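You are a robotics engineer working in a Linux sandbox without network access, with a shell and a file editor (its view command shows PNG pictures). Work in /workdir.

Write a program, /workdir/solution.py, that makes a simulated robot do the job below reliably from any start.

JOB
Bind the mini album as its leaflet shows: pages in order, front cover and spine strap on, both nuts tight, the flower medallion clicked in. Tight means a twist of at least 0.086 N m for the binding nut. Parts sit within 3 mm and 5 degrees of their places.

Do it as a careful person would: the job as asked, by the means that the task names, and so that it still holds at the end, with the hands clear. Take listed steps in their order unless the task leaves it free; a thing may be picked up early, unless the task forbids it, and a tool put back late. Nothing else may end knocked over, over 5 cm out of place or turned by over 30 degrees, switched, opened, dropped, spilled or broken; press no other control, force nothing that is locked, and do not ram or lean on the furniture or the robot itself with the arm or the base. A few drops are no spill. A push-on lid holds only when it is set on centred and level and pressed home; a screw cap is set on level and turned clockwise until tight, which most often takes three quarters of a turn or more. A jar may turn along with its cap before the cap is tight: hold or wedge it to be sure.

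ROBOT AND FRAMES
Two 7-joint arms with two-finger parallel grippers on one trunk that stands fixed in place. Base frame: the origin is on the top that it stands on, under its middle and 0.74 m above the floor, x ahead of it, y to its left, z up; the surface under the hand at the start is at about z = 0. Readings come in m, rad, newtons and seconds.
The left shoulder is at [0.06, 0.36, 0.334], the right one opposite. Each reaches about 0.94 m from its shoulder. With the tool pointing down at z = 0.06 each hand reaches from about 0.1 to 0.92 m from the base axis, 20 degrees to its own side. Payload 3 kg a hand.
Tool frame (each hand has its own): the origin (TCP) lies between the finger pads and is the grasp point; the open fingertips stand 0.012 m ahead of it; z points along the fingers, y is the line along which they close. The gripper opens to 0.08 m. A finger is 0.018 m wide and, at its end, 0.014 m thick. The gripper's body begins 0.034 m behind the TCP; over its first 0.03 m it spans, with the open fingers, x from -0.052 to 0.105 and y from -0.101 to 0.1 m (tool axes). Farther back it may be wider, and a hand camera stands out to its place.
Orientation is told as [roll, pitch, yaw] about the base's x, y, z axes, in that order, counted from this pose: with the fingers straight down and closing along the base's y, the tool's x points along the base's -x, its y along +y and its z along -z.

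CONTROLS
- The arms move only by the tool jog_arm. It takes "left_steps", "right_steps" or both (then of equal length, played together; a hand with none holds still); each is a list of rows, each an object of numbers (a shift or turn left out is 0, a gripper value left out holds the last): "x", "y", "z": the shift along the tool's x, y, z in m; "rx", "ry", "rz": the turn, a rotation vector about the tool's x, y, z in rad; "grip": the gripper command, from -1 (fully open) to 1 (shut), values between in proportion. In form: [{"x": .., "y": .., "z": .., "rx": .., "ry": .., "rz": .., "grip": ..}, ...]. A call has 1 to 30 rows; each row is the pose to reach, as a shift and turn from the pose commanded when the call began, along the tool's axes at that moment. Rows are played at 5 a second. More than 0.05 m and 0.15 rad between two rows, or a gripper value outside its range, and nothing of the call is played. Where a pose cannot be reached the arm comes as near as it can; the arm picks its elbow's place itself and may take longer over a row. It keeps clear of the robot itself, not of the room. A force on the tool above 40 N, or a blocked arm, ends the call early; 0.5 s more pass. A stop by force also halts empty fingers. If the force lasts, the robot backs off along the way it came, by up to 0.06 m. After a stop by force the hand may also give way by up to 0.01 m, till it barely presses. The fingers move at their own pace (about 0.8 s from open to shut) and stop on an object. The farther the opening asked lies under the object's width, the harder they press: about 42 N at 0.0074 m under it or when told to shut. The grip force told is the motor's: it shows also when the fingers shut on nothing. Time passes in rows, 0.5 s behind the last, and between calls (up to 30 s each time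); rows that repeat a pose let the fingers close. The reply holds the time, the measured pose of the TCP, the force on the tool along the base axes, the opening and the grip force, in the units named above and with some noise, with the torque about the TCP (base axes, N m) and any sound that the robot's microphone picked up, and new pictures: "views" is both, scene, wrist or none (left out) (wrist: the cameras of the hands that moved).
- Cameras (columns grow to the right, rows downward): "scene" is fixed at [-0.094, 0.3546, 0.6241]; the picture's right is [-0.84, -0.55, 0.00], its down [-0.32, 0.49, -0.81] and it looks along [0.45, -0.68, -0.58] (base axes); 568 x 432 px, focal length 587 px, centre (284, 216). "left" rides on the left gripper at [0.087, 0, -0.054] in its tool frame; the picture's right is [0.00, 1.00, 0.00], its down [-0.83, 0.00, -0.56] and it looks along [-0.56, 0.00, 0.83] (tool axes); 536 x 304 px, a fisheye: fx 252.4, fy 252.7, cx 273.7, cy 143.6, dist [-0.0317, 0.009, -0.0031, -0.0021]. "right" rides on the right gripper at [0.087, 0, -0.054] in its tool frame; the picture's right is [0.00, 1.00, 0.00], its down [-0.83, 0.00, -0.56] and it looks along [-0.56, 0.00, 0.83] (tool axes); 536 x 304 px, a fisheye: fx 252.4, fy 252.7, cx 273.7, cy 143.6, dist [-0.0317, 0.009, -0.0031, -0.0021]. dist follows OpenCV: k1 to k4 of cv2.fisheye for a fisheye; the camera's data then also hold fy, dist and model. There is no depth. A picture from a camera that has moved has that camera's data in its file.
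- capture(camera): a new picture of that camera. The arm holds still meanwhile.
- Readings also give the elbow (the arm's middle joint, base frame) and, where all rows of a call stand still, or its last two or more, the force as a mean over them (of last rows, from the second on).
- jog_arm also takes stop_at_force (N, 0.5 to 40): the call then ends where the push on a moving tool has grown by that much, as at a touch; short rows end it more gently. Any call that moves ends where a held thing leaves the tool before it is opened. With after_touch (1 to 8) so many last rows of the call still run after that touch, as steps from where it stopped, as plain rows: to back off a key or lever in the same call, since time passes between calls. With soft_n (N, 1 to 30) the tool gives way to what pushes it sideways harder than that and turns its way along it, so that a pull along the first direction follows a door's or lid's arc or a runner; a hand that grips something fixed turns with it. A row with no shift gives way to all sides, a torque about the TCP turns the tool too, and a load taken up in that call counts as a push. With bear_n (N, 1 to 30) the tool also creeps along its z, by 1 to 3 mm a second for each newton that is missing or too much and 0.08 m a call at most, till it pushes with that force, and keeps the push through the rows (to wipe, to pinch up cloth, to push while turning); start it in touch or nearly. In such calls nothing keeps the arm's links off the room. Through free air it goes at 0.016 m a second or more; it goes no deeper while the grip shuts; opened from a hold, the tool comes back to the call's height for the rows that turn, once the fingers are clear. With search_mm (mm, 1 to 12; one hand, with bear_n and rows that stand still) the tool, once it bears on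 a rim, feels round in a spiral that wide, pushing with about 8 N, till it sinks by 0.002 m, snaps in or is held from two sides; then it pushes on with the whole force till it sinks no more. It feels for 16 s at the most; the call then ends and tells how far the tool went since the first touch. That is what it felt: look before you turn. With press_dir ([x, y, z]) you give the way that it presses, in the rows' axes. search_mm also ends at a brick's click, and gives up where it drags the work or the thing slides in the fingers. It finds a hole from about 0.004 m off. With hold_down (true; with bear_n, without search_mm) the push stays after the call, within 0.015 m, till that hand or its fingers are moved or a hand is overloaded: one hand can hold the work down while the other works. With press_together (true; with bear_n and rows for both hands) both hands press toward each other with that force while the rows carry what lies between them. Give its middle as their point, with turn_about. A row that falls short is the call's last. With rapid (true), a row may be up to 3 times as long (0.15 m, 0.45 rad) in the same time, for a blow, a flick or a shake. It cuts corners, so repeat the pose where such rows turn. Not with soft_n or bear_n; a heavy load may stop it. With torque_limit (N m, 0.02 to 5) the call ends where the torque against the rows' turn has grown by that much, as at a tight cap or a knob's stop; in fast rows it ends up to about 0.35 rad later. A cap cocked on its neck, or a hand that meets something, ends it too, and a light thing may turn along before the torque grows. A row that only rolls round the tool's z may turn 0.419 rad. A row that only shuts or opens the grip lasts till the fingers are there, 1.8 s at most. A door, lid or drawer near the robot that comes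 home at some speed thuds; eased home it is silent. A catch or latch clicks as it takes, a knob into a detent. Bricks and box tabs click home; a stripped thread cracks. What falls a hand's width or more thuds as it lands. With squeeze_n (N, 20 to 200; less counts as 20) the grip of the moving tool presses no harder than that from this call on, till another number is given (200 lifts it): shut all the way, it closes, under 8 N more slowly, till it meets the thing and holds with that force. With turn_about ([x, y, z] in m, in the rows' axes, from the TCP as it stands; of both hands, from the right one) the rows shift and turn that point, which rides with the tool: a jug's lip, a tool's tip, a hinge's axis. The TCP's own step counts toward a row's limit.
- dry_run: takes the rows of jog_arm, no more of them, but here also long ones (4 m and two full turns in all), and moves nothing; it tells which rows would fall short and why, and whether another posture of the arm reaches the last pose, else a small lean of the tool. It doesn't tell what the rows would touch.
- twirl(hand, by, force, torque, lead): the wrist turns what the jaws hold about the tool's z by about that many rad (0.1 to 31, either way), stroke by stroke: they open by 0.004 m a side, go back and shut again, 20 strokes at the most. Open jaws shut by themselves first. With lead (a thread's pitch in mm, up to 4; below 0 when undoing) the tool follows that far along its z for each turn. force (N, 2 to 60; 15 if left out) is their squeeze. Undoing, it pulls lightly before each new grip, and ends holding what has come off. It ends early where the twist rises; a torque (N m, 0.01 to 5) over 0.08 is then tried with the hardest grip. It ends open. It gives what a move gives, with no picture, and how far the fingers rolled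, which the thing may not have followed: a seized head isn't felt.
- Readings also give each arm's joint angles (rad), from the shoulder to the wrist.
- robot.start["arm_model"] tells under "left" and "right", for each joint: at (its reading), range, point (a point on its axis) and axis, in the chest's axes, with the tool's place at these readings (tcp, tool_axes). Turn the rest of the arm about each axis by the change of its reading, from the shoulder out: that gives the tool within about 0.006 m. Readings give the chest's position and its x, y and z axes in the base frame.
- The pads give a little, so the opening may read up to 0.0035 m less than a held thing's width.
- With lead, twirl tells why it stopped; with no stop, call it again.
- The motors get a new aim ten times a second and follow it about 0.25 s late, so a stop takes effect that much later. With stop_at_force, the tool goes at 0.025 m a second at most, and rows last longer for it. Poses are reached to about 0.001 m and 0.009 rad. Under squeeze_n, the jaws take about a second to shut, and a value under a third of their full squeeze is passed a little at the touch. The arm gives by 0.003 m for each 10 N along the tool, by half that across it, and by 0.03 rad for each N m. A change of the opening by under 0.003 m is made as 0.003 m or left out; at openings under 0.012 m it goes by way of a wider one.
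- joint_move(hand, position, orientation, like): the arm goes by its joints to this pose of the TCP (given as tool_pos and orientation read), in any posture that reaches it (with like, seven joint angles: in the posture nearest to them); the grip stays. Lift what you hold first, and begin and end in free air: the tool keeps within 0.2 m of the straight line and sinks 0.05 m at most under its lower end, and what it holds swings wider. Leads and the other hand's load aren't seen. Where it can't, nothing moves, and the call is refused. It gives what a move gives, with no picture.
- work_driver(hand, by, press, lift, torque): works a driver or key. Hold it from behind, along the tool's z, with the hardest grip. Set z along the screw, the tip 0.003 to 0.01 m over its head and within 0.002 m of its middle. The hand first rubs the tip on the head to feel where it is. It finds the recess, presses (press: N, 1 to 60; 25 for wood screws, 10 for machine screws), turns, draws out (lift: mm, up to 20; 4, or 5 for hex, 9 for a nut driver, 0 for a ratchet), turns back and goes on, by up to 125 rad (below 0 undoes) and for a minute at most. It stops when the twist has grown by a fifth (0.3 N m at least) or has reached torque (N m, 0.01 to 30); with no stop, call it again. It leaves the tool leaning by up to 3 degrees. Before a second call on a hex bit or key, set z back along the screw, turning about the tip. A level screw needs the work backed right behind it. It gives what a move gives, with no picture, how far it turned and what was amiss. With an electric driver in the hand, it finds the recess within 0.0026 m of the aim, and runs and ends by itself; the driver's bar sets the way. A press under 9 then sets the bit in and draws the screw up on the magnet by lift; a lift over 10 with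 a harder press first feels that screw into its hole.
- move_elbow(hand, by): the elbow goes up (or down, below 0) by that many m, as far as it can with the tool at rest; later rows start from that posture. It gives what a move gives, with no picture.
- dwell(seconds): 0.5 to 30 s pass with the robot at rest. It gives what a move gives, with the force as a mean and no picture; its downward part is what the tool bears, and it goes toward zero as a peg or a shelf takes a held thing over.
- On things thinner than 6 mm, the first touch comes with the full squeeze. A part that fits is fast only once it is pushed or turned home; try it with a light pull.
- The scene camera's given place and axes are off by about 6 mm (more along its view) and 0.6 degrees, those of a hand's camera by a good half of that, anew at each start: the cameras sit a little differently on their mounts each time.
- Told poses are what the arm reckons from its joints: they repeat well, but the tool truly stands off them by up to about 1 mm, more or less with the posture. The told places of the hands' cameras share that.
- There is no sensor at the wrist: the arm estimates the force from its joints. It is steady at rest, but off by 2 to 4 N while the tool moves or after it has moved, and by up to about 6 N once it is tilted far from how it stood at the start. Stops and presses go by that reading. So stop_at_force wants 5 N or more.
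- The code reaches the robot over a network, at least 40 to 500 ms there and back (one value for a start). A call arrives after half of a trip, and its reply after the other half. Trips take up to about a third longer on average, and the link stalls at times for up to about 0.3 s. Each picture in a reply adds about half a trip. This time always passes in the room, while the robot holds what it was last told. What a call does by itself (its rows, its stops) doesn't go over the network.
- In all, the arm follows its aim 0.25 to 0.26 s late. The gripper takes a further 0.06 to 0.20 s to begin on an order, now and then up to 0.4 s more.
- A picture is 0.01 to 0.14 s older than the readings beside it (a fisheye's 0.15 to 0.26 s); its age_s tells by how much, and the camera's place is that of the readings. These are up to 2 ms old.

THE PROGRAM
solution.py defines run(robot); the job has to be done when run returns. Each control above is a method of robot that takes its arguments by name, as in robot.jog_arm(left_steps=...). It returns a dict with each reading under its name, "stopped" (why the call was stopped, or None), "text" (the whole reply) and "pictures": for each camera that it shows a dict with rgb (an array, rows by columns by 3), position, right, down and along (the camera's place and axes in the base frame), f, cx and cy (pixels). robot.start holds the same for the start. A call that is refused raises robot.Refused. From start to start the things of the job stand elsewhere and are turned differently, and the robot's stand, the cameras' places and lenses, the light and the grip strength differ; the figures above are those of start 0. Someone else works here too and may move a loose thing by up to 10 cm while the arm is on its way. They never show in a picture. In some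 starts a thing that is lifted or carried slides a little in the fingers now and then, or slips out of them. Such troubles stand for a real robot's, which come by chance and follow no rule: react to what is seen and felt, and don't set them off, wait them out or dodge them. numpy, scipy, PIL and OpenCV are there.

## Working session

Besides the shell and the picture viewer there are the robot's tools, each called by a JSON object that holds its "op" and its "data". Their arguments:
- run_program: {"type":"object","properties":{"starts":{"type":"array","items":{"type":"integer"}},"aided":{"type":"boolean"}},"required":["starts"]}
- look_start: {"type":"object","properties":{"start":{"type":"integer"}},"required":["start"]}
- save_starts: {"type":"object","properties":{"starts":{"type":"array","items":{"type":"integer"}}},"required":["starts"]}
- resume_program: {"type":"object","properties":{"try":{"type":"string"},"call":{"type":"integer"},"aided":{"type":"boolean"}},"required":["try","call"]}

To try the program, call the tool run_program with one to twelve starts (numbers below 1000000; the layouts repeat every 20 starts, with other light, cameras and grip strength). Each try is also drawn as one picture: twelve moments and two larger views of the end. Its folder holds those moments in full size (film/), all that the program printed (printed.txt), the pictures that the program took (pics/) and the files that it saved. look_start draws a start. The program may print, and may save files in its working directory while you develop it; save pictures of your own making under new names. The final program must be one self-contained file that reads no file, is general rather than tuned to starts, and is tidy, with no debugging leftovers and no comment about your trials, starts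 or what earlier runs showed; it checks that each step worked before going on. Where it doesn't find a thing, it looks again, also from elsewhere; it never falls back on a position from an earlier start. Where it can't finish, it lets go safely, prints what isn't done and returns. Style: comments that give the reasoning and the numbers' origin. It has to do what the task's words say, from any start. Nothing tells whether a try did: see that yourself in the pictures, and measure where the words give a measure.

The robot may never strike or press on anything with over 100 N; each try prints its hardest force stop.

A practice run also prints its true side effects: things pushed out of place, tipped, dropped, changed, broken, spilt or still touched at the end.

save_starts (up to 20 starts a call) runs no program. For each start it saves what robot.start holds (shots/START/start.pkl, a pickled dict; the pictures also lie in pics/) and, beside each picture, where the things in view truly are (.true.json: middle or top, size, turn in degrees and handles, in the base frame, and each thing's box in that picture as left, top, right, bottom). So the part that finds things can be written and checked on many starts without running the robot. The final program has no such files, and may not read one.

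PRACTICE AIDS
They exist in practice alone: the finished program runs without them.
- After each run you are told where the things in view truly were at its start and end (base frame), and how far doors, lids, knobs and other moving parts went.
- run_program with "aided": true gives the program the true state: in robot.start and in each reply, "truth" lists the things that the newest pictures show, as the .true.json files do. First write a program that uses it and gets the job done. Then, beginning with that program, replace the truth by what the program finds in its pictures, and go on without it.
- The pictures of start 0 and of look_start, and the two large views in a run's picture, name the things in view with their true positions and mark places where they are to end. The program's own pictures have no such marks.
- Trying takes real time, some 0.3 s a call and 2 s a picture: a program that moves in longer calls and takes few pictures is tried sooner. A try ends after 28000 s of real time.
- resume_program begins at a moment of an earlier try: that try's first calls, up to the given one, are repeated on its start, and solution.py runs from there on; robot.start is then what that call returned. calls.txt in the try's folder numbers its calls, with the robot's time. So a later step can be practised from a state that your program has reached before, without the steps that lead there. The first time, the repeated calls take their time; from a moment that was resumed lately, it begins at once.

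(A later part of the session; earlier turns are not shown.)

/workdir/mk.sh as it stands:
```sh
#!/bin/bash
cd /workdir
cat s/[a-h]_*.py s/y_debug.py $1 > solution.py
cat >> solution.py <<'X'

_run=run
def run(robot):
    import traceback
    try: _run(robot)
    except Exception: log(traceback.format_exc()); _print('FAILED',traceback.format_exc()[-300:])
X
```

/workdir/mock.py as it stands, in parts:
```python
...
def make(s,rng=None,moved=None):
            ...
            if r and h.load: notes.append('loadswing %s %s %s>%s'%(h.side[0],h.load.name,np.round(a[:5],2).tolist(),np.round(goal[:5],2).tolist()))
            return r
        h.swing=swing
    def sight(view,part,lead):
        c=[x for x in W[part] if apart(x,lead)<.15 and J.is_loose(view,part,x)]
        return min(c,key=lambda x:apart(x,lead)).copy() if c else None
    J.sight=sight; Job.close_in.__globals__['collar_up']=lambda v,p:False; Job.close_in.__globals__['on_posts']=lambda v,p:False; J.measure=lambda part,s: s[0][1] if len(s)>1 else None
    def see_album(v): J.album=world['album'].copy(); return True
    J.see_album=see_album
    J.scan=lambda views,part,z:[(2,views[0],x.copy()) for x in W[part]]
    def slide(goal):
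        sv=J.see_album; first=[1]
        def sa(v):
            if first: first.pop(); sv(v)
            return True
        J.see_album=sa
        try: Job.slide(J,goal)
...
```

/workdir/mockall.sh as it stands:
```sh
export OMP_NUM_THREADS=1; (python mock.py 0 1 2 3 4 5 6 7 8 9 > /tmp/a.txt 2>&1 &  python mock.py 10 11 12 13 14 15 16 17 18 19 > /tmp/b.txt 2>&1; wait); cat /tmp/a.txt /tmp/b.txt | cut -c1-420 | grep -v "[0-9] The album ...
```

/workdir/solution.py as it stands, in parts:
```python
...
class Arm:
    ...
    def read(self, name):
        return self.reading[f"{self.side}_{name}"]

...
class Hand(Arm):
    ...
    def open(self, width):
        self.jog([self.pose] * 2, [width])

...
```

```bash
cd /workdir && cat s/f_find.py s/h_run.py s/z_8.py s/y_debug.py
```

```text
# ------------------------------------------------------------------------------ finding things

LOOSE = [0.005, 0.005, 0.004, 0.1, 0.02, 0.02]  # how far off a card's first sighting may be
FLAT = [0.005, 0.005, 0.0003, 0.1, 0.002, 0.002]  # the same for one that is known to lie flat
FLOORS = (0, 0.008, 0.016, 0.024)  # what a part may lie on: the top, a board, the rails, the posts
# Hand poses (x, y, z, yaw, pitch) from which the left camera covers the top before the robot.
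LEFT_VIEWS = [(0.30, 0.06, 0.2, 0, 0.5), (0.35, 0, 0.18, 0, 0.15), (0.35, -0.25, 0.18, 0, 0.15),
              (0.29, -0.27, 0.2, 0, 0.5), (0.28, -0.1, 0.2, 0, 0.5), (0.29, -0.15, 0.19, -1.5, 0.2),
              (0.22, -0.12, 0.19, -2.7, 0.2)]
# The right camera's are counted from the y of the rightmost card, as a wall may stand beyond it.
RIGHT_VIEWS = [(0.33, 0.06, 0.2, 0, 0.5), (0.35, 0.16, 0.18, 0, 0.15), (0.33, 0.28, 0.19, 0, 0.35),
               (0.3, 0.3, 0.19, 1.4, 0.2)]


def hover(pose):
    return at_height(pose, max(CARRY_Z, pose[2] + 0.04))


class Lookout:
    """Both hands, and what their cameras have found."""

    def __init__(self, robot):
        self.robot = robot
        self.leads = {}  # for each loose part: where it may lie, likeliest first
        self.hands = self.left, self.right = [Hand(robot, side, self.leads) for side in ("left", "right")]
        self.album = None  # the album's frame, on the table
        self.top = BACK  # the card that lies uppermost on it
        self.bound = 0  # how many nuts are tight; they go on in the order of POSTS
        self.boards = []  # points on the kit's boards
        self.views = []
        self.viewpoints = {self.left: LEFT_VIEWS}

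    def reach(self, hand, pose, opening=None):
        """Bring a hand to a pose, with the other one parked; returns whether there is a way."""
        other = self.right if hand is self.left else self.left
        return hand.can(pose) and other.park() and hand.travel(pose, opening)

    def go(self, hand, pose, opening=None):
        if not self.reach(hand, pose, opening):
            raise Trouble(f"the {hand.side} hand has no way to {np.round(pose[:4], 2).tolist()}")

    def look_round(self, hand, poses):
        for pose in poses:
            if self.reach(hand, np.r_[pose, 0], 0.08):
                yield hand.look()

    @staticmethod
    def scan(views, part, z):
        """Sightings of a part in wide views: (merit, view, pose), best first."""
        return sorted(((merit, view, pose) for view in views
                       for merit, pose in locate(view, part, (0.3, view.place[1]), (0.24, 0.3), z)),
                      key=lambda sighting: -sighting[0])

    def first_look(self, hand):
        """Look round with one hand, and calibrate its camera on the cards that it sees."""
        views, sightings = list(self.look_round(hand, self.viewpoints[hand])), {}
        for part in [BACK] + CARDS:
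            seen = [(view, pose) for merit, view, pose in self.scan(views, part, part.rest) if merit > 1.8]
            seen = [(view, pose) for view, pose in seen
                    if apart(pose, seen[0][1]) < 0.011 and abs(turn_between(pose, seen[0][1])) < 0.1]
            if seen:
                sightings[part] = seen
        if not sightings:
            raise Trouble(f"the {hand.side} camera sees no card")
        hand.calibrate(sightings)
        for view in views:
            view.remount(hand.mount)
        self.views += views
        for part, ((view, pose), *_) in sightings.items():
            self.leads.setdefault(part, [part.shape.fit([view], pose, LOOSE)[0]])

    def survey(self):
        for hand in self.hands:
            hand.park()
        self.first_look(self.left)
        row = sorted((self.leads[part][0] for part in CARDS if part in self.leads), key=lambda pose: pose[1, 3])
        if not row:
            raise Trouble("the pages are not to be found")
        for hand in self.hands:
            hand.row = row[-1]
        self.viewpoints[self.right] = np.add(RIGHT_VIEWS, [0, row[0][1, 3], 0, 0, 0])
        self.first_look(self.right)
        back = next(chain(self.leads.pop(BACK, []), self.search(self.left.row[:2, 3], BACK)), None)
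        if back is None:
            raise Trouble("the back cover is not to be found")
        self.album = level(back, 0)
        for part in (STRAP, MEDALLION, NUT):
            self.leads[part] = self.distinct(part, self.scan(self.views, part, part.rest))[:4]
        self.boards = [pose[:3, 3] for part, leads in self.leads.items() for pose in leads[:1 + (part is NUT)]]

    def views_round(self, place):
        """New pictures from all viewpoints, those nearest to the place first."""
        for hand in self.hands:
            yield from self.look_round(hand, sorted(self.viewpoints[hand], key=lambda pose: gap(pose, place)))

    def search(self, near, *parts):
        """Look for a part again, on anything that it may lie on; yields what may be it."""
        for view in self.views_round(near):
            for part in parts:
                seen = [sighting for floor in FLOORS[:3] for sighting in self.scan([view], part, floor + part.thickness)]
                yield from self.distinct(part, sorted(seen, key=lambda sighting: -sighting[0]))[:2]

    def distinct(self, part, sightings):
        """The poses of those sightings that may be the loose part, one for each place."""
        poses = []
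        for _, view, pose in sightings:
            if self.is_loose(view, part, pose) and all(apart(pose, other) > 0.012 for other in poses):
                poses.append(pose)
        return poses

    def is_loose(self, view, part, pose):
        """Whether a sighting is neither in the kit next door nor brass that is on the album already."""
        if (np.linalg.inv(self.left.row) @ pose)[1, 3] > NEXT_KIT and part.length != STRAP.length:
            return False
        ray = pose[:3, 3] - view.place  # its height is not sure, so go by where this passes the nuts
        place = apply(np.linalg.inv(self.album), view.place + ray * (POST_TIP - view.place[2]) / ray[2])
        if part in (FALLEN[NUT], FALLEN[MEDALLION]):
            return np.any(np.abs(place - POSTS.mean(0))[:2] > (0.05, 0.009))
        return part is not NUT or all(gap(place, post) > 0.014 for post in POSTS[:self.bound])

    def sight(self, view, part, lead):
        """The likeliest sighting of the part around a lead, or None."""
        # On the album the strap shows no dark holes, as the posts fill them.
        allowance = 0.4 * (part is STRAP and apart(lead, self.album) < 0.03)
        found = []
        for z in (lead[2, 3], *np.add(FLOORS, part.thickness)):
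            # Of two nuts, the one at the lead counts for more than the clearer one.
            found += [(merit - 4 * apart(pose, lead) + 0.5 * (part is NUT and apart(pose, lead) < 0.012), pose)
                      for merit, pose in locate(view, part, lead[:2, 3], (0.15, 0.15), z, allowance)
                      if self.is_loose(view, part, pose)]
            if any(apart(pose, lead) < 0.005 and abs(pose[2, 3] - z) < 0.003 for _, pose in found):
                break
        if not found:
            return None
        pose = max(found, key=lambda sighting: sighting[0])[1]
        if part.period < 4:  # of the yaws at which it looks the same, keep the lead's
            turn = turn_between(pose, lead)
            pose = pose @ frame([0, 0, 0, np.round(turn / part.period) * part.period if part.period else turn])
        return pose

    def sightings(self, hand, over, part, lead):
        """Close sightings (view, pose) of a part: from over it, from beside it, from higher up."""
        for shift in ((0, 0, 0), (0, 0.05, 0), (0, -0.05, 0), (0, 0, 0.05)):
            if self.reach(hand, np.r_[apply(frame(over[:4]), shift), over[3:]], part.opening):
                view = hand.look()
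                pose = self.sight(view, part, lead)
                if pose is not None:
                    lead = pose
                    yield view, pose

    @staticmethod
    def measure(part, sightings):
        """A small part's pose from two sightings, or None if they do not show that part."""
        turn = 0.1 if part.long else FIXED
        pose, share = part.shape.triangulate(sightings, [0.01, 0.01, 0.01, turn, *part.tilts])
        if len(sightings) < 2 or share < 0.5 or not part.thickness - 0.004 < pose[2, 3] < 0.05:
            return None
        if tilt_of(pose) > 0.13:
            return pose
        # That it lies level is surer than the small tilt which two pictures tell.
        views = [view for view, _ in sightings]
        return part.shape.fit(views, level(pose, pose[2, 3]), [0.002, 0.002, 0.002, turn, FIXED, FIXED])[0]

    def album_views(self, hand, yaw):
        """Close pictures of the album, from the stands that the hand can reach.

        A load hides what is under it: a card is held ahead of the album and the strap over its
        spine, or else beside it. A load is kept level if it can be, to land flat should it slip.
        """
        long = hand.load and hand.load.long
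        stands = [(0.05 if hand.load in CARDS else 0.02, 0)] if long else []
        stands += [(ahead, side) for side in ((0.09, -0.09) if long else (0, 0.05, -0.05)) for ahead in (0.02, 0)]
        pitches = (pose_of(np.linalg.inv(hand.held))[4], 0) if hand.load and not long else (0,)
        for pitch, turn, stand in product(pitches, (0, -0.6, 0.6, -1.2, 1.2), stands):
            middle = apply(self.album, POSTS.mean(0) * (hand.load is STRAP))
            place = apply(frame(np.r_[middle, yaw + turn]), [*stand, CARRY_Z])
            if self.reach(hand, np.r_[place, yaw + turn, pitch, 0]):
                yield hand.look()

    def see_album(self, view, least=0.5):
        """Measure the album by its top card; returns whether this share of its features shows."""
        last = level(self.album, self.top.seat)
        found = locate(view, self.top, last[:2, 3], (0.16, 0.16), self.top.seat)
        # Once the strap hides its holes, the cover looks much the same half a turn on.
        guesses = [level(pose, self.top.seat) for _, pose in found if abs(turn_between(last, pose)) < np.pi / 2]
        pose, share = self.top.shape.best_fit([view], guesses + [last], FLAT)
        if share > least:
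            self.album = level(pose, 0)
        return share > least

    def find_album(self, hand, yaw):
        """Look at the album, and again if it does not show or has been moved."""
        for view in islice(self.album_views(hand, yaw), 3):
            last, least = self.album, 0.4 if hand.load in CARDS else 0.5  # a card hides a third of it
            if self.see_album(view, least) and apart(last, self.album) < 0.02:
                return view
        raise Trouble("the album is not where it was")

    def search_album(self):
        """Look for the album where it was, then all round. A fallen part may hide it."""
        for hand in sorted(self.hands, key=lambda hand: hand.pose[2]):  # the one at work first
            with suppress(Trouble):
                self.find_album(hand, 0)
                return
        for view in self.views_round(self.album[:2, 3]):
            if self.see_album(view):
                return


def run(robot):
    job = Job(robot)
    steps = [("finding the kit", job.survey, ()),
             *((card.name, job.stack, (card,)) for card in CARDS),
             (STRAP.name, job.put_in, (STRAP, job.thread)),
             ("first nut", job.put_in, (NUT, job.start_nut, job.screw)),
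             ("second nut", job.put_in, (NUT, job.start_nut, job.screw)),
             (MEDALLION.name, job.put_in, (MEDALLION, job.start_medallion, job.click))]
    try:
        while steps:
            _, step, arguments = steps[0]
            step(*arguments)
            steps.pop(0)
        print("The album is bound.")
    except (Trouble, robot.Refused) as trouble:
        print(f"Giving up, as {trouble}. Not done:", ", ".join(name for name, _, _ in steps))
    for step in (job.free_hands, job.left.park, job.right.park):
        with suppress(Trouble, robot.Refused):
            step()

# ---- practice only: let the load go at a random row of the carry
import random
DROP=[None]; RND=random.Random()
_jog=Arm.jog
def jog(self,poses,openings=(),**o):
    if self.load and DROP[0] is not None:
        if DROP[0]<len(poses):
            k=max(0,DROP[0]-1); DROP[0]=None; log('DROPPING',self.load.name,mm(poses[k]))
            ps=(list(poses)+[poses[-1]]*3)[:k+3]
            return _jog(self,ps,[None]*k+[self.load.opening],**o)
        DROP[0]-=len(poses)-1
    return _jog(self,poses,openings,**o)
Arm.jog=jog
_lg=Hand.let_go
def lg(self,z):
    part=self.load; _lg(self,z)
    if DROP[0] is None and ARMED[0]:
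        ARMED[0]=False; self.look()
        log('LANDED',part.name,[(mm(t['centre']),t['yaw'],t['tilt'],mm(t['foot_top_z'])) for n in TRUTH for t in TRUTH[n] if n.split()[-1]==part.name.split()[-1] and 'back' not in n and (part in (STRAP,MEDALLION) or gap(t['centre'],self.pose)<.08)])
Hand.let_go=lg
ARMED=[False]
def arm(J,hand,part):
    d=gap(hand.pose,J.album[:2,3]); DROP[0]=RND.randint(1,int(d/.04)+7); ARMED[0]=True

def run(robot):
    RND.seed(repr(robot.start['left_tool_pos'])+repr(robot.start['pictures']['scene']['f'])+'b')
    J=Job(robot); J.survey()
    def step(part,place,fasten=None):
        todo=[1]
        def pl(hand):
            if todo: todo.pop(); arm(J,hand,hand.load)
            try: place(hand)
            finally: DROP[0]=None; ARMED[0]=False
        try: J.put_in(part,pl,fasten); return True
        except Trouble: log('RESULT',part.name,'FAILED'); J.free_hands()
    def count(pose): J.bound+=1
    for card in CARDS:
        def note(pose): J.album,J.top=level(pose,0),card
        if not step(card,J.thread,note): return
    step(STRAP,J.thread) and step(NUT,J.start_nut,count) and step(NUT,J.start_nut,count) and step(MEDALLION,J.start_medallion,J.click)
    J.free_hands()

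# ---- debugging only
import pickle, json, time, os
LOG=open('log.txt','w')
_print=print
def log(*a): _print(*a,file=LOG,flush=True)
def mm(x): return np.round(np.asarray(x)*1000,1).tolist()
TRUTH={}; COUNT=[0]
def tnote(rep):
    seen={}
    for t in rep.get('truth') or []: seen.setdefault(t['name'],[]).append(t)
    TRUTH.update(seen)
def tshow(*names): return [(n[:12],t['centre'],t['yaw']+90,t['tilt']) for n in names for t in TRUTH.get(n,[])]
def _look(self):
    self.reading=self.robot.dwell(seconds=0.5); self.check_load()
    rep=self.robot.capture(camera=self.side); tnote(rep); COUNT[0]+=1
    pickle.dump(dict(pic=rep['pictures'][self.side],truth=rep.get('truth'),cmd=self.pose,side=self.side,meas=self.measured(),mount=self.mount,held=self.held,load=self.load and self.load.name),open('v%03d.pkl'%COUNT[0],'wb'))
    log('  v%03d'%COUNT[0],'t%.0f'%self.reading['time'],self.side,mm(self.measured()),'q3 %.2f'%self.read('joint angles')[2],'open',self.read('opening'),'F',self.read('contact_force'),'Mz',self.read('moment')[2],'g',self.read('finger_force'))
    return View(rep['pictures'][self.side],self.measured(),self.mount)
Hand.look=_look
def spy(cls,name,show):
    f=getattr(cls,name)
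    def g(self,*a,**k):
        r=f(self,*a,**k); log(name,*show(self,r,*a)); return r
    setattr(cls,name,g)
spy(Hand,'calibrate',lambda s,r,a:(mm(s.mount),{p.name[:3]:len(v) for p,v in a.items()}))
spy(Hand,'see_load',lambda s,r,*a:(s.load.name,'held',mm(pose_of(s.held)),'at',mm(pose_of(r)),'share %.2f'%SHARE[0],near(s.load,r)))
spy(Lookout,'see_album',lambda s,r,*a:(r,mm(pose_of(s.album)[[0,1,3]]),'share %.2f'%SHARE[0],near(BACK,s.album)))
SHARE=[0]
_bf=Shape.best_fit
def bf(self,*a):
    r=_bf(self,*a); SHARE[0]=r[1]; return r
Shape.best_fit=bf
def near(part,pose):
    ts=[t for n in TRUTH for t in TRUTH[n] if part.name.split()[-1] in n and (part.name.split()[-1]!='cover' or part.name in n) and 'board' not in n]
    if not ts or pose is None: return ''
    t=min(ts,key=lambda t:gap(t['centre'],pose[:2,3])); return 'T',mm(t['centre']),round(wrap(np.radians(t['yaw']+90))*1000),t['tilt'],mm(t['foot_top_z'])
spy(Job,'close_in',lambda s,r,p,l:(p.name,r is not None and (r[0].side,mm(pose_of(r[1])[3:5]),mm(pose_of(r[2])),near(p,r[2]))))
spy(Job,'slide',lambda s,r,g:(mm(pose_of(g)[[0,1,3]]),))
spy(Shape,'triangulate',lambda s,r,*a:(mm(pose_of(r[0])),r[1]))
spy(Lookout,'sight',lambda s,r,v,p,l:(p.name,r is not None and mm(pose_of(r))))
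def print(*a):
    log('PRINT',*a)
    if not a[0].startswith('A step'): _print(*a)
PARTS={p.name:p for p in [BACK,STRAP,NUT,MEDALLION]+CARDS}
def checkpoint(J,name):
    r=J.robot.dwell(seconds=0.5)
    L=lambda x: None if x is None else np.round(x,6).tolist()
    st=dict(time=r['time'],leads={p.name:[L(x) for x in l] for p,l in J.leads.items()},album=L(J.album),top=J.top.name,bound=J.bound,boards=L(J.boards),count=COUNT[0],
        hands=[dict(mount=L(h.mount),row=L(h.row),pose=L(h.pose),held=L(h.held),origin=L(h.origin),load=h.load and h.load.name,vp=L(J.viewpoints[h])) for h in J.hands],model={k:J.model[k] for k in J.model})
    json.dump(st,open('cp_%s.json'%name,'w')); log('CHECKPOINT',name,r['time'])
def restore(robot,st):
    for k,v in st['model'].items(): robot.start.setdefault(k,v)
    robot.start.update(st['model'])
    J=Job(robot); J.model=st['model']; A=lambda x: None if x is None else np.array(x)
    J.leads.update({PARTS[n]:[A(x) for x in l] for n,l in st['leads'].items()}); J.album=A(st['album']); J.top=PARTS[st['top']]; J.bound=st['bound']; J.boards=A(st['boards']); COUNT[0]=st['count']
    for h,s in zip(J.hands,st['hands']):
        h.mount,h.row,h.pose,h.held,h.load=A(s['mount']),A(s['row']),A(s['pose']),A(s['held']),PARTS.get(s['load']); J.viewpoints[h]=A(s['vp']); h.origin=A(s['origin'])
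    return J
_init=Job.__init__
def init(J,robot):
    tnote(robot.start); _init(J,robot); J.model=json.loads(json.dumps({k:robot.start[k] for k in ('arm_model','chest position')},default=lambda x:x.tolist()))
Job.__init__=init
def _sv(s,r):
    for p,l in s.leads.items(): log(p.name,[mm(pose_of(x)[:4]) for x in l])
    checkpoint(s,'survey'); return ()
spy(Lookout,'survey',_sv)
spy(Job,'put_in',lambda s,r,p,*a:(checkpoint(s,p.name.split()[p in (STRAP,NUT,MEDALLION)]+(str(s.bound) if p is NUT else '')),))
_drive=Arm.drive
HARD=['']
def drive(self,control,goal,**o):
    r=_drive(self,control,goal,**o)
    extra=[l for l in self.reading['text'].split('\n') if not l.startswith(('left','right','chest','time','stop')) and l!=HARD[0]]
    for l in extra:
        if l.startswith('hardest'): HARD[0]=l
    if not r or extra: log('  JOG',r,(self.reading['stopped'] or '')[11:70],mm(goal),mm(self.measured()),self.read('contact_force'),extra)
    if 'by' in o: log('  ELBOW',self.side,'q3',self.read('joint angles')[2])
    if 'like' in o: log('  SWING',self.side,mm(goal),'q3',self.read('joint angles')[2])
    return r
Arm.drive=drive
def scene(robot,*names):
    tnote(robot.capture(camera='scene')); return [(t['centre'],t['yaw']) for n in names for t in TRUTH.get(n,[])]

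def nutinfo():
    a=TRUTH['album back cover'][0]; return a['yaw'],[((t['yaw']-a['yaw'])%360,t['centre'][2]) for t in TRUTH.get('binding nut',[]) if gap(t['centre'],a['centre'])<.05]
spy(Job,'see_swing',lambda s,r,v:('%.2f'%r,)+(('T %.2f'%wrap(np.radians(nutinfo()[0]+90)-pose_of(s.album)[3]),nutinfo()[1]) if TRUTH else ()))
spy(Job,'turn_nut',lambda s,r,t:(t,r))
_clear=Arm.clear
def clear(self,poses):
    r=_clear(self,poses)
    if not r: log('  NOTCLEAR',self.side,mm(poses[0]),mm(poses[-1]))
    return r
Arm.clear=clear
spy(Job,'drag',lambda s,r,p,o:(p.name,mm(pose_of(o)),r is not None and mm(pose_of(r))))
spy(Hand,'shut',lambda s,r,q:(mm(s.measured()),s.read('opening'),s.read('finger_force'),s.read('contact_force')))
```

```bash
cd /workdir && sed -n 1,300p s/g_job.py
```

```text
# ----------------------------------------------------------------------------------------- job

PAGE_GRIP = -0.004  # between the rails (0.018 from a card's middle), a little away from the brush
# How far the fingertips reach under a part's top; for a page it is 5 mm. Round a nut on its
# post they end 2 mm over the strap's ridge. The strap is held by that ridge, clear of its plate.
DEPTH = {FRONT: 0.0046, NUT: 0.0075, MEDALLION: 0.0055, STRAP: -0.0017}
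TIP_SPOT = np.array([0, -14, 0]) * MM  # here on the cover the fingers miss the strap at any yaw
PLAY = {NUT: 0.0047, MEDALLION: 0.001}  # how far over its seat a part stands before it is fastened
SHOULDER = 0.0173  # where a post's thin thread ends on its 4 mm shank
# A hole finds its rounded post from 1.4 mm off. After a miss the aim goes round at that distance.
HOPS = np.array([(0, 0), (0, 1), (-1, -0.5), (1, -0.5), (0, -1.4), (1.3, 0.8), (-1.3, 0.8)]) * 1.1 * MM
ALL_ROUND = np.arange(24) * np.pi / 12
# The fingers straddle the strap within 0.62 rad; beyond that they would meet its ridge.
SECTOR = 0.5
CREEP = 0.25  # how far the album may creep round under a nut's strokes before it is set straight
NUT_TURNS = (-SECTOR - CREEP, SECTOR + CREEP)
NUT_OPEN = 0.024
TURN_Z = 0.034  # the TCP while a nut is turned: fingertips 5 mm over the strap
PITCH = 0.0008  # of the thread; a nut meets the strap after PLAY / PITCH = 5.9 turns
NEARLY_DOWN, PAST_TIGHT = 5.5, 7.7  # turns


def tips_under(pitch):
    """How far the fingers reach under the TCP; pitched, with the corner of their 18 mm wide end."""
    return TIPS * np.cos(pitch) + 0.009 * abs(np.sin(pitch))


def pinches(x, y, tips, yaws):
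    """Poses of a hand whose fingertips end at this point. Leaning helps close to the robot."""
    return [frame([x, y, tips + tips_under(pitch), yaw, pitch])
            for pitch in (0, -0.25, 0.3, -0.35, 0.55) for yaw in yaws]


def grasps(part):
    """Poses of the hand in the frame of a part that it holds."""
    return pinches(PAGE_GRIP * (part in CARDS), 0, -DEPTH.get(part, 0.005), (0, np.pi) if part.period else ALL_ROUND)


def clearance(album, points):
    """How far each point lies outside the outline of an album at this pose."""
    local = apply(np.linalg.inv(album), np.reshape(points, (-1, 3)))[:, :2]
    return np.linalg.norm(np.maximum(np.abs(local) - [BACK.length / 2, BACK.width / 2], 0), axis=1)


class Job(Lookout):
    """The steps of the job."""

    def __init__(self, robot):
        super().__init__(robot)
        self.snags = []  # where the fingertips were stopped on their way down round the part at hand
        self.missed = None  # a part that seems upright, but was not where the fingers closed on it
        self.loose = None  # a part that seems to be in its place, but could not be fastened there

    # ----- what is in reach

    def place_of(self, part, album):
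        spots = {STRAP: POSTS.mean(0), MEDALLION: SOCKET, NUT: POSTS[self.bound % 2]}
        spot = TIP_SPOT if part in FALLEN.values() else spots.get(part, np.zeros(3))
        return album @ frame([*spot[:2], part.seat])

    def in_place(self, part, pose):
        """Whether a part sits on the album. One that lies beside the posts is over 8 mm off."""
        over = pose[2, 3] - part.seat
        return (apart(pose, self.place_of(part, self.album)) < 0.007 and tilt_of(pose) < 0.13 and over > -0.0017
                and (over < PLAY.get(part, 0) + 0.0017 or part is NUT) and part is not self.loose)

    def seats(self, part, album, held):
        """Poses of a hand that holds the part as `held` and has it in its place on the album."""
        hands = [self.place_of(part, album) @ frame([0, 0, 0, yaw]) @ np.linalg.inv(held)
                 for yaw in (np.arange(0, 6.2, part.period) if part in (*CARDS, STRAP) else ALL_ROUND)]
        if part is MEDALLION:  # the fingers close along the spine, clear of the strap
            hands = [pose for pose in hands if abs(np.sin(turn_between(album, pose))) > 0.9]
        return [pose_of(pose) for pose in hands]

    def plainest(self, pose, choice):
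        """All pairs of a hand and a grasp on a thing at this pose, the least leaning first."""
        def cost(option):
            hand, grasp = option
            yaw, pitch, roll = np.abs(pose_of(pose @ grasp)[3:])
            return 2 * roll + pitch + 1.5 * abs(pose_of(grasp)[4]) + 0.05 * yaw + 0.1 * (hand is self.right)

        return sorted(product(self.hands, choice), key=cost)

    def option(self, part, pose, album, spares=(AMPLE, SCANT)):
        """A hand and grasp that take the part at this pose and bring it to the album, or None."""
        others = [lead[:3, 3] for lead in self.leads.get(part, []) if apart(lead, pose) > part.width]
        others = np.reshape(others + self.snags, (-1, 3))

        def snagged(choice):  # a finger measures 18 by 14 mm, and a nut 16 mm across
            x, y, _ = np.abs(apply(np.linalg.inv(level(pose @ choice[1], 0)), others)).T
            return np.sum((x < 0.02) & (y < part.opening / 2 + 0.028))

        for _, choices in groupby(sorted(self.plainest(pose, grasps(part)), key=snagged), snagged):
            for spare, (hand, grasp) in product(spares, choices):
                def fits(goal):
                    return hand.can(goal, hover(goal), spare=spare)

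                if fits(pose_of(pose @ grasp)) and any(map(fits, self.seats(part, album, np.linalg.inv(grasp)))):
                    return hand, grasp
        return None

    def upright(self, spot, album, turns=(), spares=(AMPLE, SCANT)):
        """A hand and its pose upright over a spot of the album, from which it can make these turns."""
        choice = [frame([*spot[:2], TURN_Z, yaw]) for yaw in (0, np.pi)]
        for spare, (hand, grasp) in product(spares, self.plainest(album, choice)):
            pose = hand.unwind(pose_of(album @ grasp))
            if hand.can(pose, hover(pose), *(turned(pose, turn) for turn in turns), spare=spare):
                return hand, pose
        raise Trouble("no hand reaches the album where it lies")

    def workable(self, album):
        """Whether the steps that are left can be done with the album at this pose."""
        try:
            self.upright(SOCKET, album, (), [AMPLE])
            for post in POSTS[self.bound:]:
                self.upright(post, album, NUT_TURNS, [AMPLE])
        except Trouble:
            return False
        return all(self.option(card, lead, album, [AMPLE]) for card in CARDS for lead in self.leads.get(card, [])[:1])

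    def make_room(self, spots=()):
        """If the album lies too close to the robot, or on spots that the fingers need, slide it to
        the nearest good place."""
        start = pose_of(self.album)[:4]

        def effort(move):  # a board reaches up to 0.06 from the part on it
            room = np.array([clearance(frame(start + share * move), self.boards) for share in (0.5, 1)])
            return np.hypot(*move[:2]) + 0.08 * abs(move[3]) + 2 * np.maximum(0.06 - room, 0).sum()

        if self.workable(self.album) and not len(spots):
            return
        steps = np.linspace(-0.14, 0.14, 15)
        margins = np.array([(1, 1, 0, 1), (1, -1, 0, -1), (-1, 1, 0, -1), (-1, -1, 0, 1)]) * [0.006, 0.006, 0, 0.06]
        for move in sorted(np.array(list(product(steps, steps, [0], np.linspace(-0.9, 0.9, 5)))), key=effort):
            if (np.all(clearance(frame(start + move), spots) > 0.02)
                    and all(self.workable(frame(start + move + margin)) for margin in margins)):
                self.slide(frame(start + move))
                return

    def slide(self, goal):
        """Slide the album over the top, by a post that carries no loose nut."""
        covered = self.top is FRONT
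        yaws = ALL_ROUND[np.abs(np.sin(ALL_ROUND)) < 0.3] if covered else ALL_ROUND  # across the strap
        tips = max(self.top.seat, 0.008) + 0.0035  # 1.5 mm over the strap, and over the nut board
        choice = [grasp for k, post in enumerate(POSTS) if not (covered and k == self.bound)
                  for grasp in pinches(*post[:2], tips, yaws)]

        def move(grasp):
            return wrap(pose_of(goal @ grasp) - pose_of(self.album @ grasp))

        for spare, (hand, grasp) in product((AMPLE, SCANT), self.plainest(self.album, choice)):
            start = pose_of(self.album @ grasp)
            end = start + move(grasp)
            if hand.can(start, hover(start), end, hover(end), spare=spare):
                break
        else:
            raise Trouble("no hand reaches a post of the album")
        self.go(hand, hover(start), NUT_OPEN)
        if not self.see_album(hand.look()):
            raise Trouble("the album is not where it was")
        start = hand.approach(pose_of(self.album @ grasp), 0.02, 0.008, 0)
        hand.shut(200)
        hand.move(start + move(grasp), step=0.006, stop_at_force=2 * TOUCH)
        self.album = level(frame(hand.pose) @ np.linalg.inv(grasp), 0)
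        hand.open(NUT_OPEN)
        hand.rise()
        self.see_album(hand.look())

    # ----- picking up

    def close_in(self, part, lead):
        """Follow a lead till the part is measured: hand, grasp and pose, or None."""
        for step in range(6):
            option = self.option(part, lead, self.album)
            if option is None:
                lead = self.drag(part, lead) if part in CARDS or part is NUT else None
                if lead is None:
                    return None
                continue
            hand, grasp = option
            sightings = self.sightings(hand, hover(pose_of(lead @ grasp)), part, lead)
            view, pose = next(sightings, (None, None))
            if pose is None:
                return None
            if part in CARDS:  # large enough to show its height and tilt in one picture
                pose = level(pose, pose[2, 3]) if tilt_of(pose) < 0.03 else pose
                if pose[2, 3] < part.seat + 0.002 and on_posts(view, pose):  # it hides the album
                    self.album = level(pose, 0)
            elif apart(pose, lead) < 0.02:
                both = [(view, pose), *islice(sightings, 1)]
                pose = self.measure(part, both)
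                if (part is NUT and pose is not None and not self.in_place(NUT, pose)
                        and collar_up([view for view, _ in both], pose)):
                    return None
            if pose is None:
                return None
            last, lead = lead, pose
            change = Rotation.from_matrix((np.linalg.inv(last) @ pose)[:3, :3]).magnitude()
            if (apart(pose, last) < 0.015 and (change < 0.2 or part is FALLEN[NUT] and step > 1)
                    and hand.can(pose_of(pose @ grasp))):
                return hand, grasp, pose
        return None

    def find(self, part):
        """Hand, grasp and pose for the part, wherever it lies now. If it has fallen over, that is
        put right instead."""
        leads, kinds = self.leads.setdefault(part, []), [part, FALLEN[part]] if part in FALLEN else [part]
        near = (leads[0] if leads else self.album)[:2, 3]
        known = (leads.pop(0) for _ in range(len(leads)))
        for lead in chain(known, [self.place_of(part, self.album)], self.search(near, *kinds)):
            for kind in kinds[::-1] if self.missed is part else kinds:
                found = self.close_in(kind, lead)
                if found:
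                    self.leads[kind] = leads
                    leads.insert(0, found[2])
                    if kind is part:
                        return found
                    self.pick(kind, *found)
                    self.find_album(found[0], found[0].pose[3])
                    (self.roll_over if part is STRAP else self.tip_over)(found[0], part)
                    raise Trouble(f"the {part.name} had fallen over")
        raise Missing(f"the {part.name} is not to be found")

    def better_place(self, view, part, pose, hand, touch):
        """The move that brings a part within reach and, if it has fallen, to a bare bit of the top."""
        flat = level(pose, part.thickness if part.long else pose[2, 3])
        size = np.array([part.length, part.width]) / 2 + 0.005
        room = np.maximum(size, part.opening / 2 + 0.02)  # a finger is 14 mm thick
        grid = np.dstack([*np.meshgrid(*np.linspace(-room, room, 30).T), np.zeros((30, 30))])

        def cost(shift):
            shades, seen = view.sample(apply(flat, grid + shift))
            grey = seen & (np.abs(np.diff(shades)).max(2) < 0.15)  # card, wood and felt have over 0.2
            bare = np.mean(grey | (np.abs(grid + shift)[..., :2] < size).all(2))
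            return 1.5 * np.linalg.norm(shift) - bare * (part is not NUT)

        steps = np.linspace(-0.06, 0.06, 13)
        for shift in sorted((np.array([x, y, 0]) for x, y in product(steps, steps) if np.hypot(x, y) > 0.015), key=cost):
            move = np.r_[flat[:3, :3] @ shift, 0, 0, 0]
            if hand.can(touch + move) and self.option(part, frame(0.7 * move) @ flat, self.album):  # it may slip
                return move
        return None

    def drag(self, part, lead):
        """Drag a part that cannot be taken where it lies; returns where it should be then, or None.

        The shut fingertips bear on the part itself, or on a nut's board where a nut once stood.
        """
        spot = lead[:3, 3]
        if part is NUT:
            nuts = [pose[:3, 3] for pose in (lead, *self.leads[NUT])]
            spot = next((at_height(point, 0.008) for point in self.boards
                         if gap(point, spot) < 0.08 and all(gap(point, nut) > 0.027 for nut in nuts)), None)
        choice = [] if spot is None else self.plainest(frame(spot), pinches(0, 0, 0, ALL_ROUND))
        for hand, grasp in choice:
            touch = pose_of(frame(spot) @ grasp)
            if hand.can(touch, hover(touch), spare=AMPLE) and self.reach(hand, hover(touch), 0.004):
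                break
        else:
            return None
        view = hand.look()
        pose = self.sight(view, part, lead)
        if pose is None or apart(pose, lead) > 0.015:
            return pose
        move = self.better_place(view, part, pose, hand, touch)
        if move is None:
            return None
        hand.move(at_height(hand.pose, touch[2] + 0.016), stop_at_force=TOUCH)
        hand.move(at_height(hand.pose, touch[2] - 0.008), step=0.002, stop_at_force=TOUCH)
        hand.move(hand.pose + move, step=0.003, bear_n=TOUCH)  # this follows a card down from its prop
        hand.move(at_height(hand.pose, hand.pose[2] + 0.03), step=0.01)
        hand.pose = hand.unwind(hand.measured())
        hand.rise()
        self.snags = []
        return frame(move) @ level(pose, part.thickness if part.long else pose[2, 3])

    def free_part(self, part, pose, fingers):
        """The fingers were stopped at these two spots. First another grasp is tried. Then, round a
        long part that has fallen, the album is slid aside or the part is dragged clear."""
        self.snags += list(fingers)
        if len(self.snags) == 2 or not part.long or abs(pose[2, 3] - part.rest) < 0.003 and tilt_of(pose) < 0.05:
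            return
        beside = clearance(self.album, pose[:3, 3])[0] > part.width / 2 - 0.005 and tilt_of(pose) < 0.13
        if beside and len(self.snags) == 4 and clearance(self.album, fingers).min() < 0.01:
            self.make_room(np.r_[fingers, [pose[:3, 3]]])
        else:
            moved = self.drag(part, pose)
            self.leads[part][0] = pose if moved is None else moved

    def pick(self, part, hand, grasp, pose):
        goal = pose_of(pose @ grasp)
        self.go(hand, hover(goal))
        hand.lower(goal)
        # The ground stops the fingers 2.6 mm short round a fallen page; another card, 5.3 mm.
        short = hand.measured()[2] - goal[2]
        if short > 0.004:
            hand.rise()
            self.free_part(part, pose, apply(frame(goal), np.outer([1, -1], [0, part.opening / 2 + 0.007, 0])))
```

```bash
cd /workdir && sed -n 301,600p s/g_job.py
```

```text
            raise Trouble(f"the fingers have no room round the {part.name}")
        if short > 0.001:  # they must not close while they bear on something
            hand.move(at_height(hand.pose, hand.measured()[2] + 0.0003))
        hand.shut(20)
        if not hand.grips(part):
            hand.open(part.opening)
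            self.missed = part
            raise Trouble(f"the fingers missed the {part.name}")
        self.leads[part].pop(0)
        self.snags, self.missed, self.loose = [], None, None
        hand.load, hand.held, hand.origin = part, np.linalg.inv(frame(hand.measured())) @ pose, pose
        if part not in CARDS:  # the pads square up the strap, and a round part has no yaw of its own
            hand.held = hand.held @ frame([0, 0, 0, pose_of(np.linalg.inv(hand.held))[3]])
            hand.origin = frame(hand.measured()) @ hand.held
        if part in FALLEN.values():
            hand.held[1, 3] = 0
        else:
            hand.see_load(hand.look(), "taken")
        hand.rise()

    def roll_over(self, hand, part):
        """Let the fallen strap roll on to the front cover. It goes over at 0.63 rad from its back
        and at 0.44 rad from its side."""
        spot = pose_of(self.place_of(hand.load, self.album))
        for turn, roll in product(sorted(ALL_ROUND, key=lambda turn: abs(np.sin(turn))), (0.75, -0.75)):
            over = hand.unwind(turned(at_height(spot, CARRY_Z + MM), turn))
            if hand.can(np.r_[over[:5], roll]) and self.reach(hand, over):
                hand.move(np.r_[over[:5], roll], stop_at_force=2 * TOUCH)
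                hand.let_go(hand.load.seat)
                hand.move(over)
                return
        raise Trouble("the hand cannot lean over the album")

    def tip_over(self, hand, part):
        """Set a fallen nut or medallion on the front cover, and tip it by quarter turns till it is upright.

        The cover is level, and high enough for the hand to lean far over the things round it.
        A stroke has to make about 1.3 rad for the nut to go over, and 1.45 for the medallion.
        """
        spot = level(self.place_of(hand.load, self.album), FRONT.seat)
        # The middle of the part lies 2 mm up the fingers, and 3 mm toward the side that goes down.
        fingers = frame([-0.003, 0, TIPS - 0.002])
        lift, lean = (0.018, 1.05) if part is NUT else (0.023, 1.13)
        stances = [frame([0, 0, hand.load.thickness]) @ np.linalg.inv(hand.held),
                   frame([0, 0, 0.007, 0, -0.44]) @ fingers, frame([0, 0, lift, 0, lean]) @ fingers]
        choice = self.plainest(spot, [frame([0, 0, 0, yaw]) for yaw in ALL_ROUND])
        for tipper, turn in sorted(choice, key=lambda option: option[0] is not hand):
            down, back, forward = (pose_of(spot @ turn @ stance) for stance in stances)
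            if hand.can(down, hover(down)) and tipper.can(back, forward, hover(back)):
                break
        else:
            raise Trouble("no hand can lean over the album")
        self.go(hand, hover(down))
        hand.lower(at_height(down, down[2] - 0.003))
        hand.let_go(hand.load.seat)
        for _ in range(5):
            self.go(tipper, np.r_[hover(back)[:4], 0, 0], part.opening)
            # In one picture a nut on its head, or the medallion on its edge, may seem upright.
            seen = locate(tipper.look(), part, spot[:2, 3], (0.05, 0.05), FRONT.seat + part.thickness)
            found = seen and self.close_in(part, seen[0][1])
            if found and apart(found[2], spot) < 0.02:
                return
            self.go(tipper, hover(back), part.opening)
            tipper.lower(back)
            tipper.shut(20)
            gripped = tipper.grips(part)
            if gripped:
                tipper.move(at_height(tipper.pose, forward[2]), tipper.unwind(forward), stop_at_force=2 * TOUCH)
            tipper.open(part.width + 0.008)
            tipper.rise()
            if not gripped:
                return

    def free_hands(self):
        """Put a held part back where it was, and lift the open fingers clear."""
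        for hand in self.hands:
            if hand.load:
                goal, lowest = pose_of(hand.origin @ np.linalg.inv(hand.held)), TIPS
                hand.rise()
                with suppress(Trouble, self.robot.Refused):  # else it is set down where the hand is
                    lowest = goal[2] + MM if self.reach(hand, hover(goal)) else lowest
                if hand.load:
                    hand.move(at_height(hand.pose, lowest), step=0.003, stop_at_force=TOUCH)
                    hand.let_go(hand.origin[2, 3])
            elif hand.pose[2] < CARRY_Z - MM:
                hand.open(max(hand.read("opening"), NUT_OPEN))
                hand.rise()

    def look_back(self, hand, part):
        """The pose of a part that the hand has just put in.

        Among the parallel edges of the spine, pictures tell the strap's height poorly. That was
        measured in the fingers, so here it only has to show in its place.
        """
        if part is STRAP:
            view = self.find_album(hand, hand.pose[3])
            if has_colour(view, STRAP, self.place_of(STRAP, self.album)):
                return self.place_of(STRAP, self.album)
        return self.find(part)[2]

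    def put_in(self, part, place, fasten=None):
        """Go on from wherever the part is till it is seen in its place, then fasten it."""
        failures = 0
        while failures < 16:
            try:
                if failures:  # whatever went wrong may have moved the album
                    self.free_hands()
                    self.search_album()
                self.make_room()
                hand, grasp, pose = self.find(part)
                if not self.in_place(part, pose):
                    self.pick(part, hand, grasp, pose)
                    place(hand)
                    pose = self.look_back(hand, part)
                if not self.in_place(part, pose):
                    raise Trouble(f"the {part.name} lies beside its place")
                if fasten:
                    fasten(pose)
                self.leads[part].pop(0)
                return
            except (Trouble, self.robot.Refused) as trouble:
                print("A step did not work out:", trouble)
                failures += 6 if isinstance(trouble, Missing) else 1  # a search has looked everywhere
        raise Trouble("too many attempts have failed")

    # ----- setting down

    def choose_seat(self, hand):
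        """A pose in reach at which the hand has its load in place, with the least turn from here."""
        poses = sorted(map(hand.unwind, self.seats(hand.load, self.album, hand.held)),
                       key=lambda pose: abs(pose[3] - hand.pose[3]))
        for spare, pose in product((AMPLE, SCANT), poses):
            if hand.can(pose, hover(pose), spare=spare):
                return pose
        raise Trouble(f"the {hand.side} hand does not reach the album")

    def aim(self, hand):
        """The pose at which the hand, turned as it is, has its load in place."""
        return min(self.seats(hand.load, self.album, hand.held), key=lambda pose: abs(wrap(pose[3] - hand.pose[3])))

    def insert(self, hand, entry, depth, is_in, hops=HOPS):
        """Lower the load till it has entered its place; returns whether it has.

        Its top is at `entry` when it meets the album, and is lowered by `depth` from there.
        `is_in` judges its pose after that.
        """
        hand.see_load(self.find_album(hand, self.choose_seat(hand)[3]))
        self.go(hand, at_height(self.choose_seat(hand), CARRY_Z))
        lift = entry - hand.load.seat
        hand.approach(self.aim(hand), lift + 0.016)
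        hand.see_load(hand.look())
        for hop in hops:
            hand.rise(self.aim(hand)[2] + lift + 0.008)
            goal = hand.approach(self.aim(hand) + np.r_[hop, np.zeros(4)], lift + 0.01, lift + 0.006, lift + 0.002)
            hand.move(at_height(goal, goal[2] + lift - depth), step=0.0012, stop_at_force=TOUCH)
            if is_in(hand.see_load(hand.look(), "pushed")):
                return True
        return False

    def thread(self, hand):
        """Lower a card or the strap on to both posts and let it drop the last millimetres."""
        part = hand.load
        holes = POSTS - (part is STRAP) * POSTS.mean(0) - [0, 0, part.thickness]

        def height(pose):
            return apply(pose, holes)[:, 2].max()

        if not self.insert(hand, POST_TIP + part.thickness, 0.005, lambda pose: height(pose) < POST_TIP - 0.0025):
            raise Trouble(f"the {part.name} does not find the posts")
        for _ in range(4):
            # A hole that is off by over 0.8 mm catches on the shoulder. Circling inward from the
            # thread's play of 1.3 mm draws the light album to the middle of the holes.
            seat = self.aim(hand)
            middle = at_height(hand.pose, seat[2] + SHOULDER + 0.002 + part.thickness - part.seat)
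            circles = [middle + np.r_[np.cos(k * np.pi / 4), np.sin(k * np.pi / 4), np.zeros(4)] * radius
                       for k, radius in enumerate(np.linspace(0.002, 0.0006, 24))]
            hand.jog([middle] + circles + [middle], stop_at_force=TOUCH)
            # The strap is pressed on lightly. Round a card the fingertips stop 0.9 mm over the stack,
            # which they would drag, and over the nut board.
            lowest = max(seat[2] - 0.0015, max(part.seat - part.thickness, 0.008) + 0.0009 + tips_under(seat[4]))
            hand.move(at_height(middle, lowest), step=0.0012, stop_at_force=TOUCH)
            if height(hand.see_load(hand.look(), "pushed")) < SHOULDER - 0.0005:
                hand.let_go(part.seat)
                return
        raise Trouble(f"the {part.name} sticks on the posts")

    def stack(self, card):
        def note(pose):
            self.album, self.top = level(pose, 0), card
        self.put_in(card, self.thread, note)

    def start_nut(self, hand):
        # On its post the nut stands only 2 mm lower than on the post's tip, and its thread would
        # carry the album off. So in doubt it is let go there too; the next look tells.
        standing = NUT.seat + PLAY[NUT]
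        try:
            self.insert(hand, POST_TIP + NUT.thickness, 0.003, lambda pose: pose[2, 3] < standing + 0.0011, HOPS[:4])
        finally:
            if hand.load and hand.pose[2] < CARRY_Z - 0.01:
                hand.let_go(standing)

    def start_medallion(self, hand):
        standing = MEDALLION.seat + PLAY[MEDALLION]
        if not self.insert(hand, MEDALLION.seat + 0.0025, 0.0025,
                           lambda pose: hand.snapped or pose[2, 3] < standing + 0.0009):
            raise Trouble("the medallion does not find its hole")
        hand.let_go(standing)

    # ----- fastening

    @staticmethod
    def stroke(hand, middle, half, step):
        """Take a new grip on the nut and turn it clockwise from `half` before to `half` after the
        middle pose, bearing on it. Returns the push at the end."""
        free = at_height(hand.pose, middle[2])
        back = list(np.linspace(free, turned(middle, half), 4))
        # The arm gives 1 mm for 2.4 N here, so 6 mm make 14 N; the pads hold about 21 N.
        pressed = at_height(middle, middle[2] - 0.006)
        turns = [turned(pressed, turn) for turn in np.linspace(half, -half, round(2 * half / step) + 1)]
        openings = [None, NUT_OPEN, None, None, None, 0]
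        poses = [free, *back, back[-1], (back[-1] + turns[0]) / 2, *turns]
        if not hand.jog(poses, openings, squeeze_n=200) or not hand.grips(NUT):
            raise Trouble("the fingers lost the nut")
        return hand.read("contact_force")[2]

    def see_swing(self, view):
        """How far the album has turned about the nut in the fingers, by its cover's colours."""
        turns = np.arange(-1.4, 0.7, 0.01)
        pivots = [frame([*view.hand[:2, 3], FRONT.seat, pose_of(self.album)[3] + turn]) for turn in turns]

        def blueness(points):
            points = np.c_[points, np.zeros(len(points))] - POSTS[self.bound]
            shades, seen = view.sample(np.array([apply(pivot, points) for pivot in pivots]))
            return (shades[..., 2] - shades[..., 0]) * seen

        # The fingers may hide much of the navy field, and its gold crosses repeat; both count.
        field, margin = (np.clip(blueness(box(50, -29, 12.5, band) * MM) - 0.1, 0, 0.2).sum(1) for band in (0, 10))
        crosses = FRONT.shape.spots[:, :2]
        ground = np.min([blueness(crosses + step) for step in 5 * MM * np.r_[np.eye(2), -np.eye(2)]], axis=0)
        return turns[np.argmax(field - margin + 12 * np.clip(ground - blueness(crosses), 0, 0.3).sum(1))]

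    def turn_nut(self, turns):
        """Work the nut on from so many turns, till it is tight or the album has crept too far.

        There is no room for the other hand to hold the album, so the push on the nut holds it, and
        also gauges the twist: the album only turns along at 0.016 N m for each newton of push.
        With 7 N or more that is over 0.11 N m, against the 0.086 N m asked for. Should the album
        be wedged, the pads slip instead, at over 0.12 N m. Returns the new count of turns.
        """
        post = POSTS[self.bound]
        hand, over = self.upright(post, self.album, NUT_TURNS)
        self.find_album(hand, over[3])
        hand, over = self.upright(post, self.album, NUT_TURNS)
        self.go(hand, at_height(over, CARRY_Z), NUT_OPEN)
        over = hand.approach(over, 0.015, 0.006, 0)
        unloaded, swing, crept, proofs = hand.read("contact_force")[2], 0, 0, 0
        while turns < PAST_TIGHT and abs(crept) < CREEP:
            # Short, slow strokes at the end keep the album from swinging far.
            half, step = (SECTOR, 0.25) if turns < NEARLY_DOWN else (0.3, 0.1)
            push = self.stroke(hand, turned(over, swing), half, step) - unloaded
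            turns += half / np.pi
            swing = self.see_swing(hand.look())
            if swing < crept - 0.2:  # the picture tells it to 0.05 rad
                # Without the push, the tight nut carries the album back to where it lay.
                free = at_height(hand.pose, hand.measured()[2] + 0.0005)
                hand.move(free, turned(free, -swing))
                swing = crept = self.see_swing(hand.look())
                proofs += push > 7
                turns = PAST_TIGHT if proofs == 3 else max(turns, NEARLY_DOWN)
            elif half == SECTOR:
                crept = swing
        hand.jog([at_height(hand.pose, hand.measured()[2] + 0.0005)] * 2, [None, NUT_OPEN])
        hand.rise()
        self.album = self.album @ frame([*post, swing]) @ frame(-post)
        return turns

    def screw(self, pose):
        """Run the nut down from where it stands and tighten it."""
        sunk = NUT.seat + PLAY[NUT] - pose[2, 3]
        home, turns = self.album, self.turn_nut(sunk / PITCH if sunk > MM else 0)  # under 1 mm is not sure
        while turns < PAST_TIGHT:
            self.slide(home)
            turns = self.turn_nut(turns)
        found = self.close_in(NUT, self.place_of(NUT, self.album))
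        if found and found[2][2, 3] > NUT.seat + 0.0015:
            raise Trouble("the nut has not gone down to the strap")
        self.bound += 1

    def click(self, pose):
        """Press the medallion home with the fingertips; the pads would slip at the 22 N it takes."""
        hand, over = self.upright(SOCKET, self.album)
        over = np.r_[pose[:2, 3], MEDALLION.seat + TIPS, over[3:]]
        self.go(hand, hover(over), 0.004)
        over = hand.approach(over, 0.015, 0.008)
        hand.move(at_height(over, over[2] - 0.012), step=0.001, stop_at_force=32)
        hand.rise()
        if not (self.left.snapped or self.right.snapped):
            self.loose = MEDALLION
            raise Trouble("the medallion did not click")
```

```bash
cd /workdir && sed -i 's/def see_album(v): J.album/def see_album(v,least=0): J.album/; s/def sa(v):/def sa(v,least=0):/' mock.py && sed -i "s/    J.see_album=see_album/    J.see_album=see_album; Job.close_in.__globals__['has_colour']=lambda v,p,x:True/" mock.py && time bash mockall.sh; ./mk.sh s/z_8.py; python -c "import ast;ast.parse(open('solution.py').read())"
```

```text
L0 4s elbow -0.412 slide [0.02, -0.0, 0.0] | The album is bound.
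L8 2s elbow -0.370 NOIK[ 0.27 -0.05  0.06 -1.17 -0.25  0.  ] | The album is bound.
L14 8s elbow -0.460 slide [0.1, 0.04, 0.0] | The album is bound.
real	0m29.306s
user	0m51.228s
sys	0m0.111s
```

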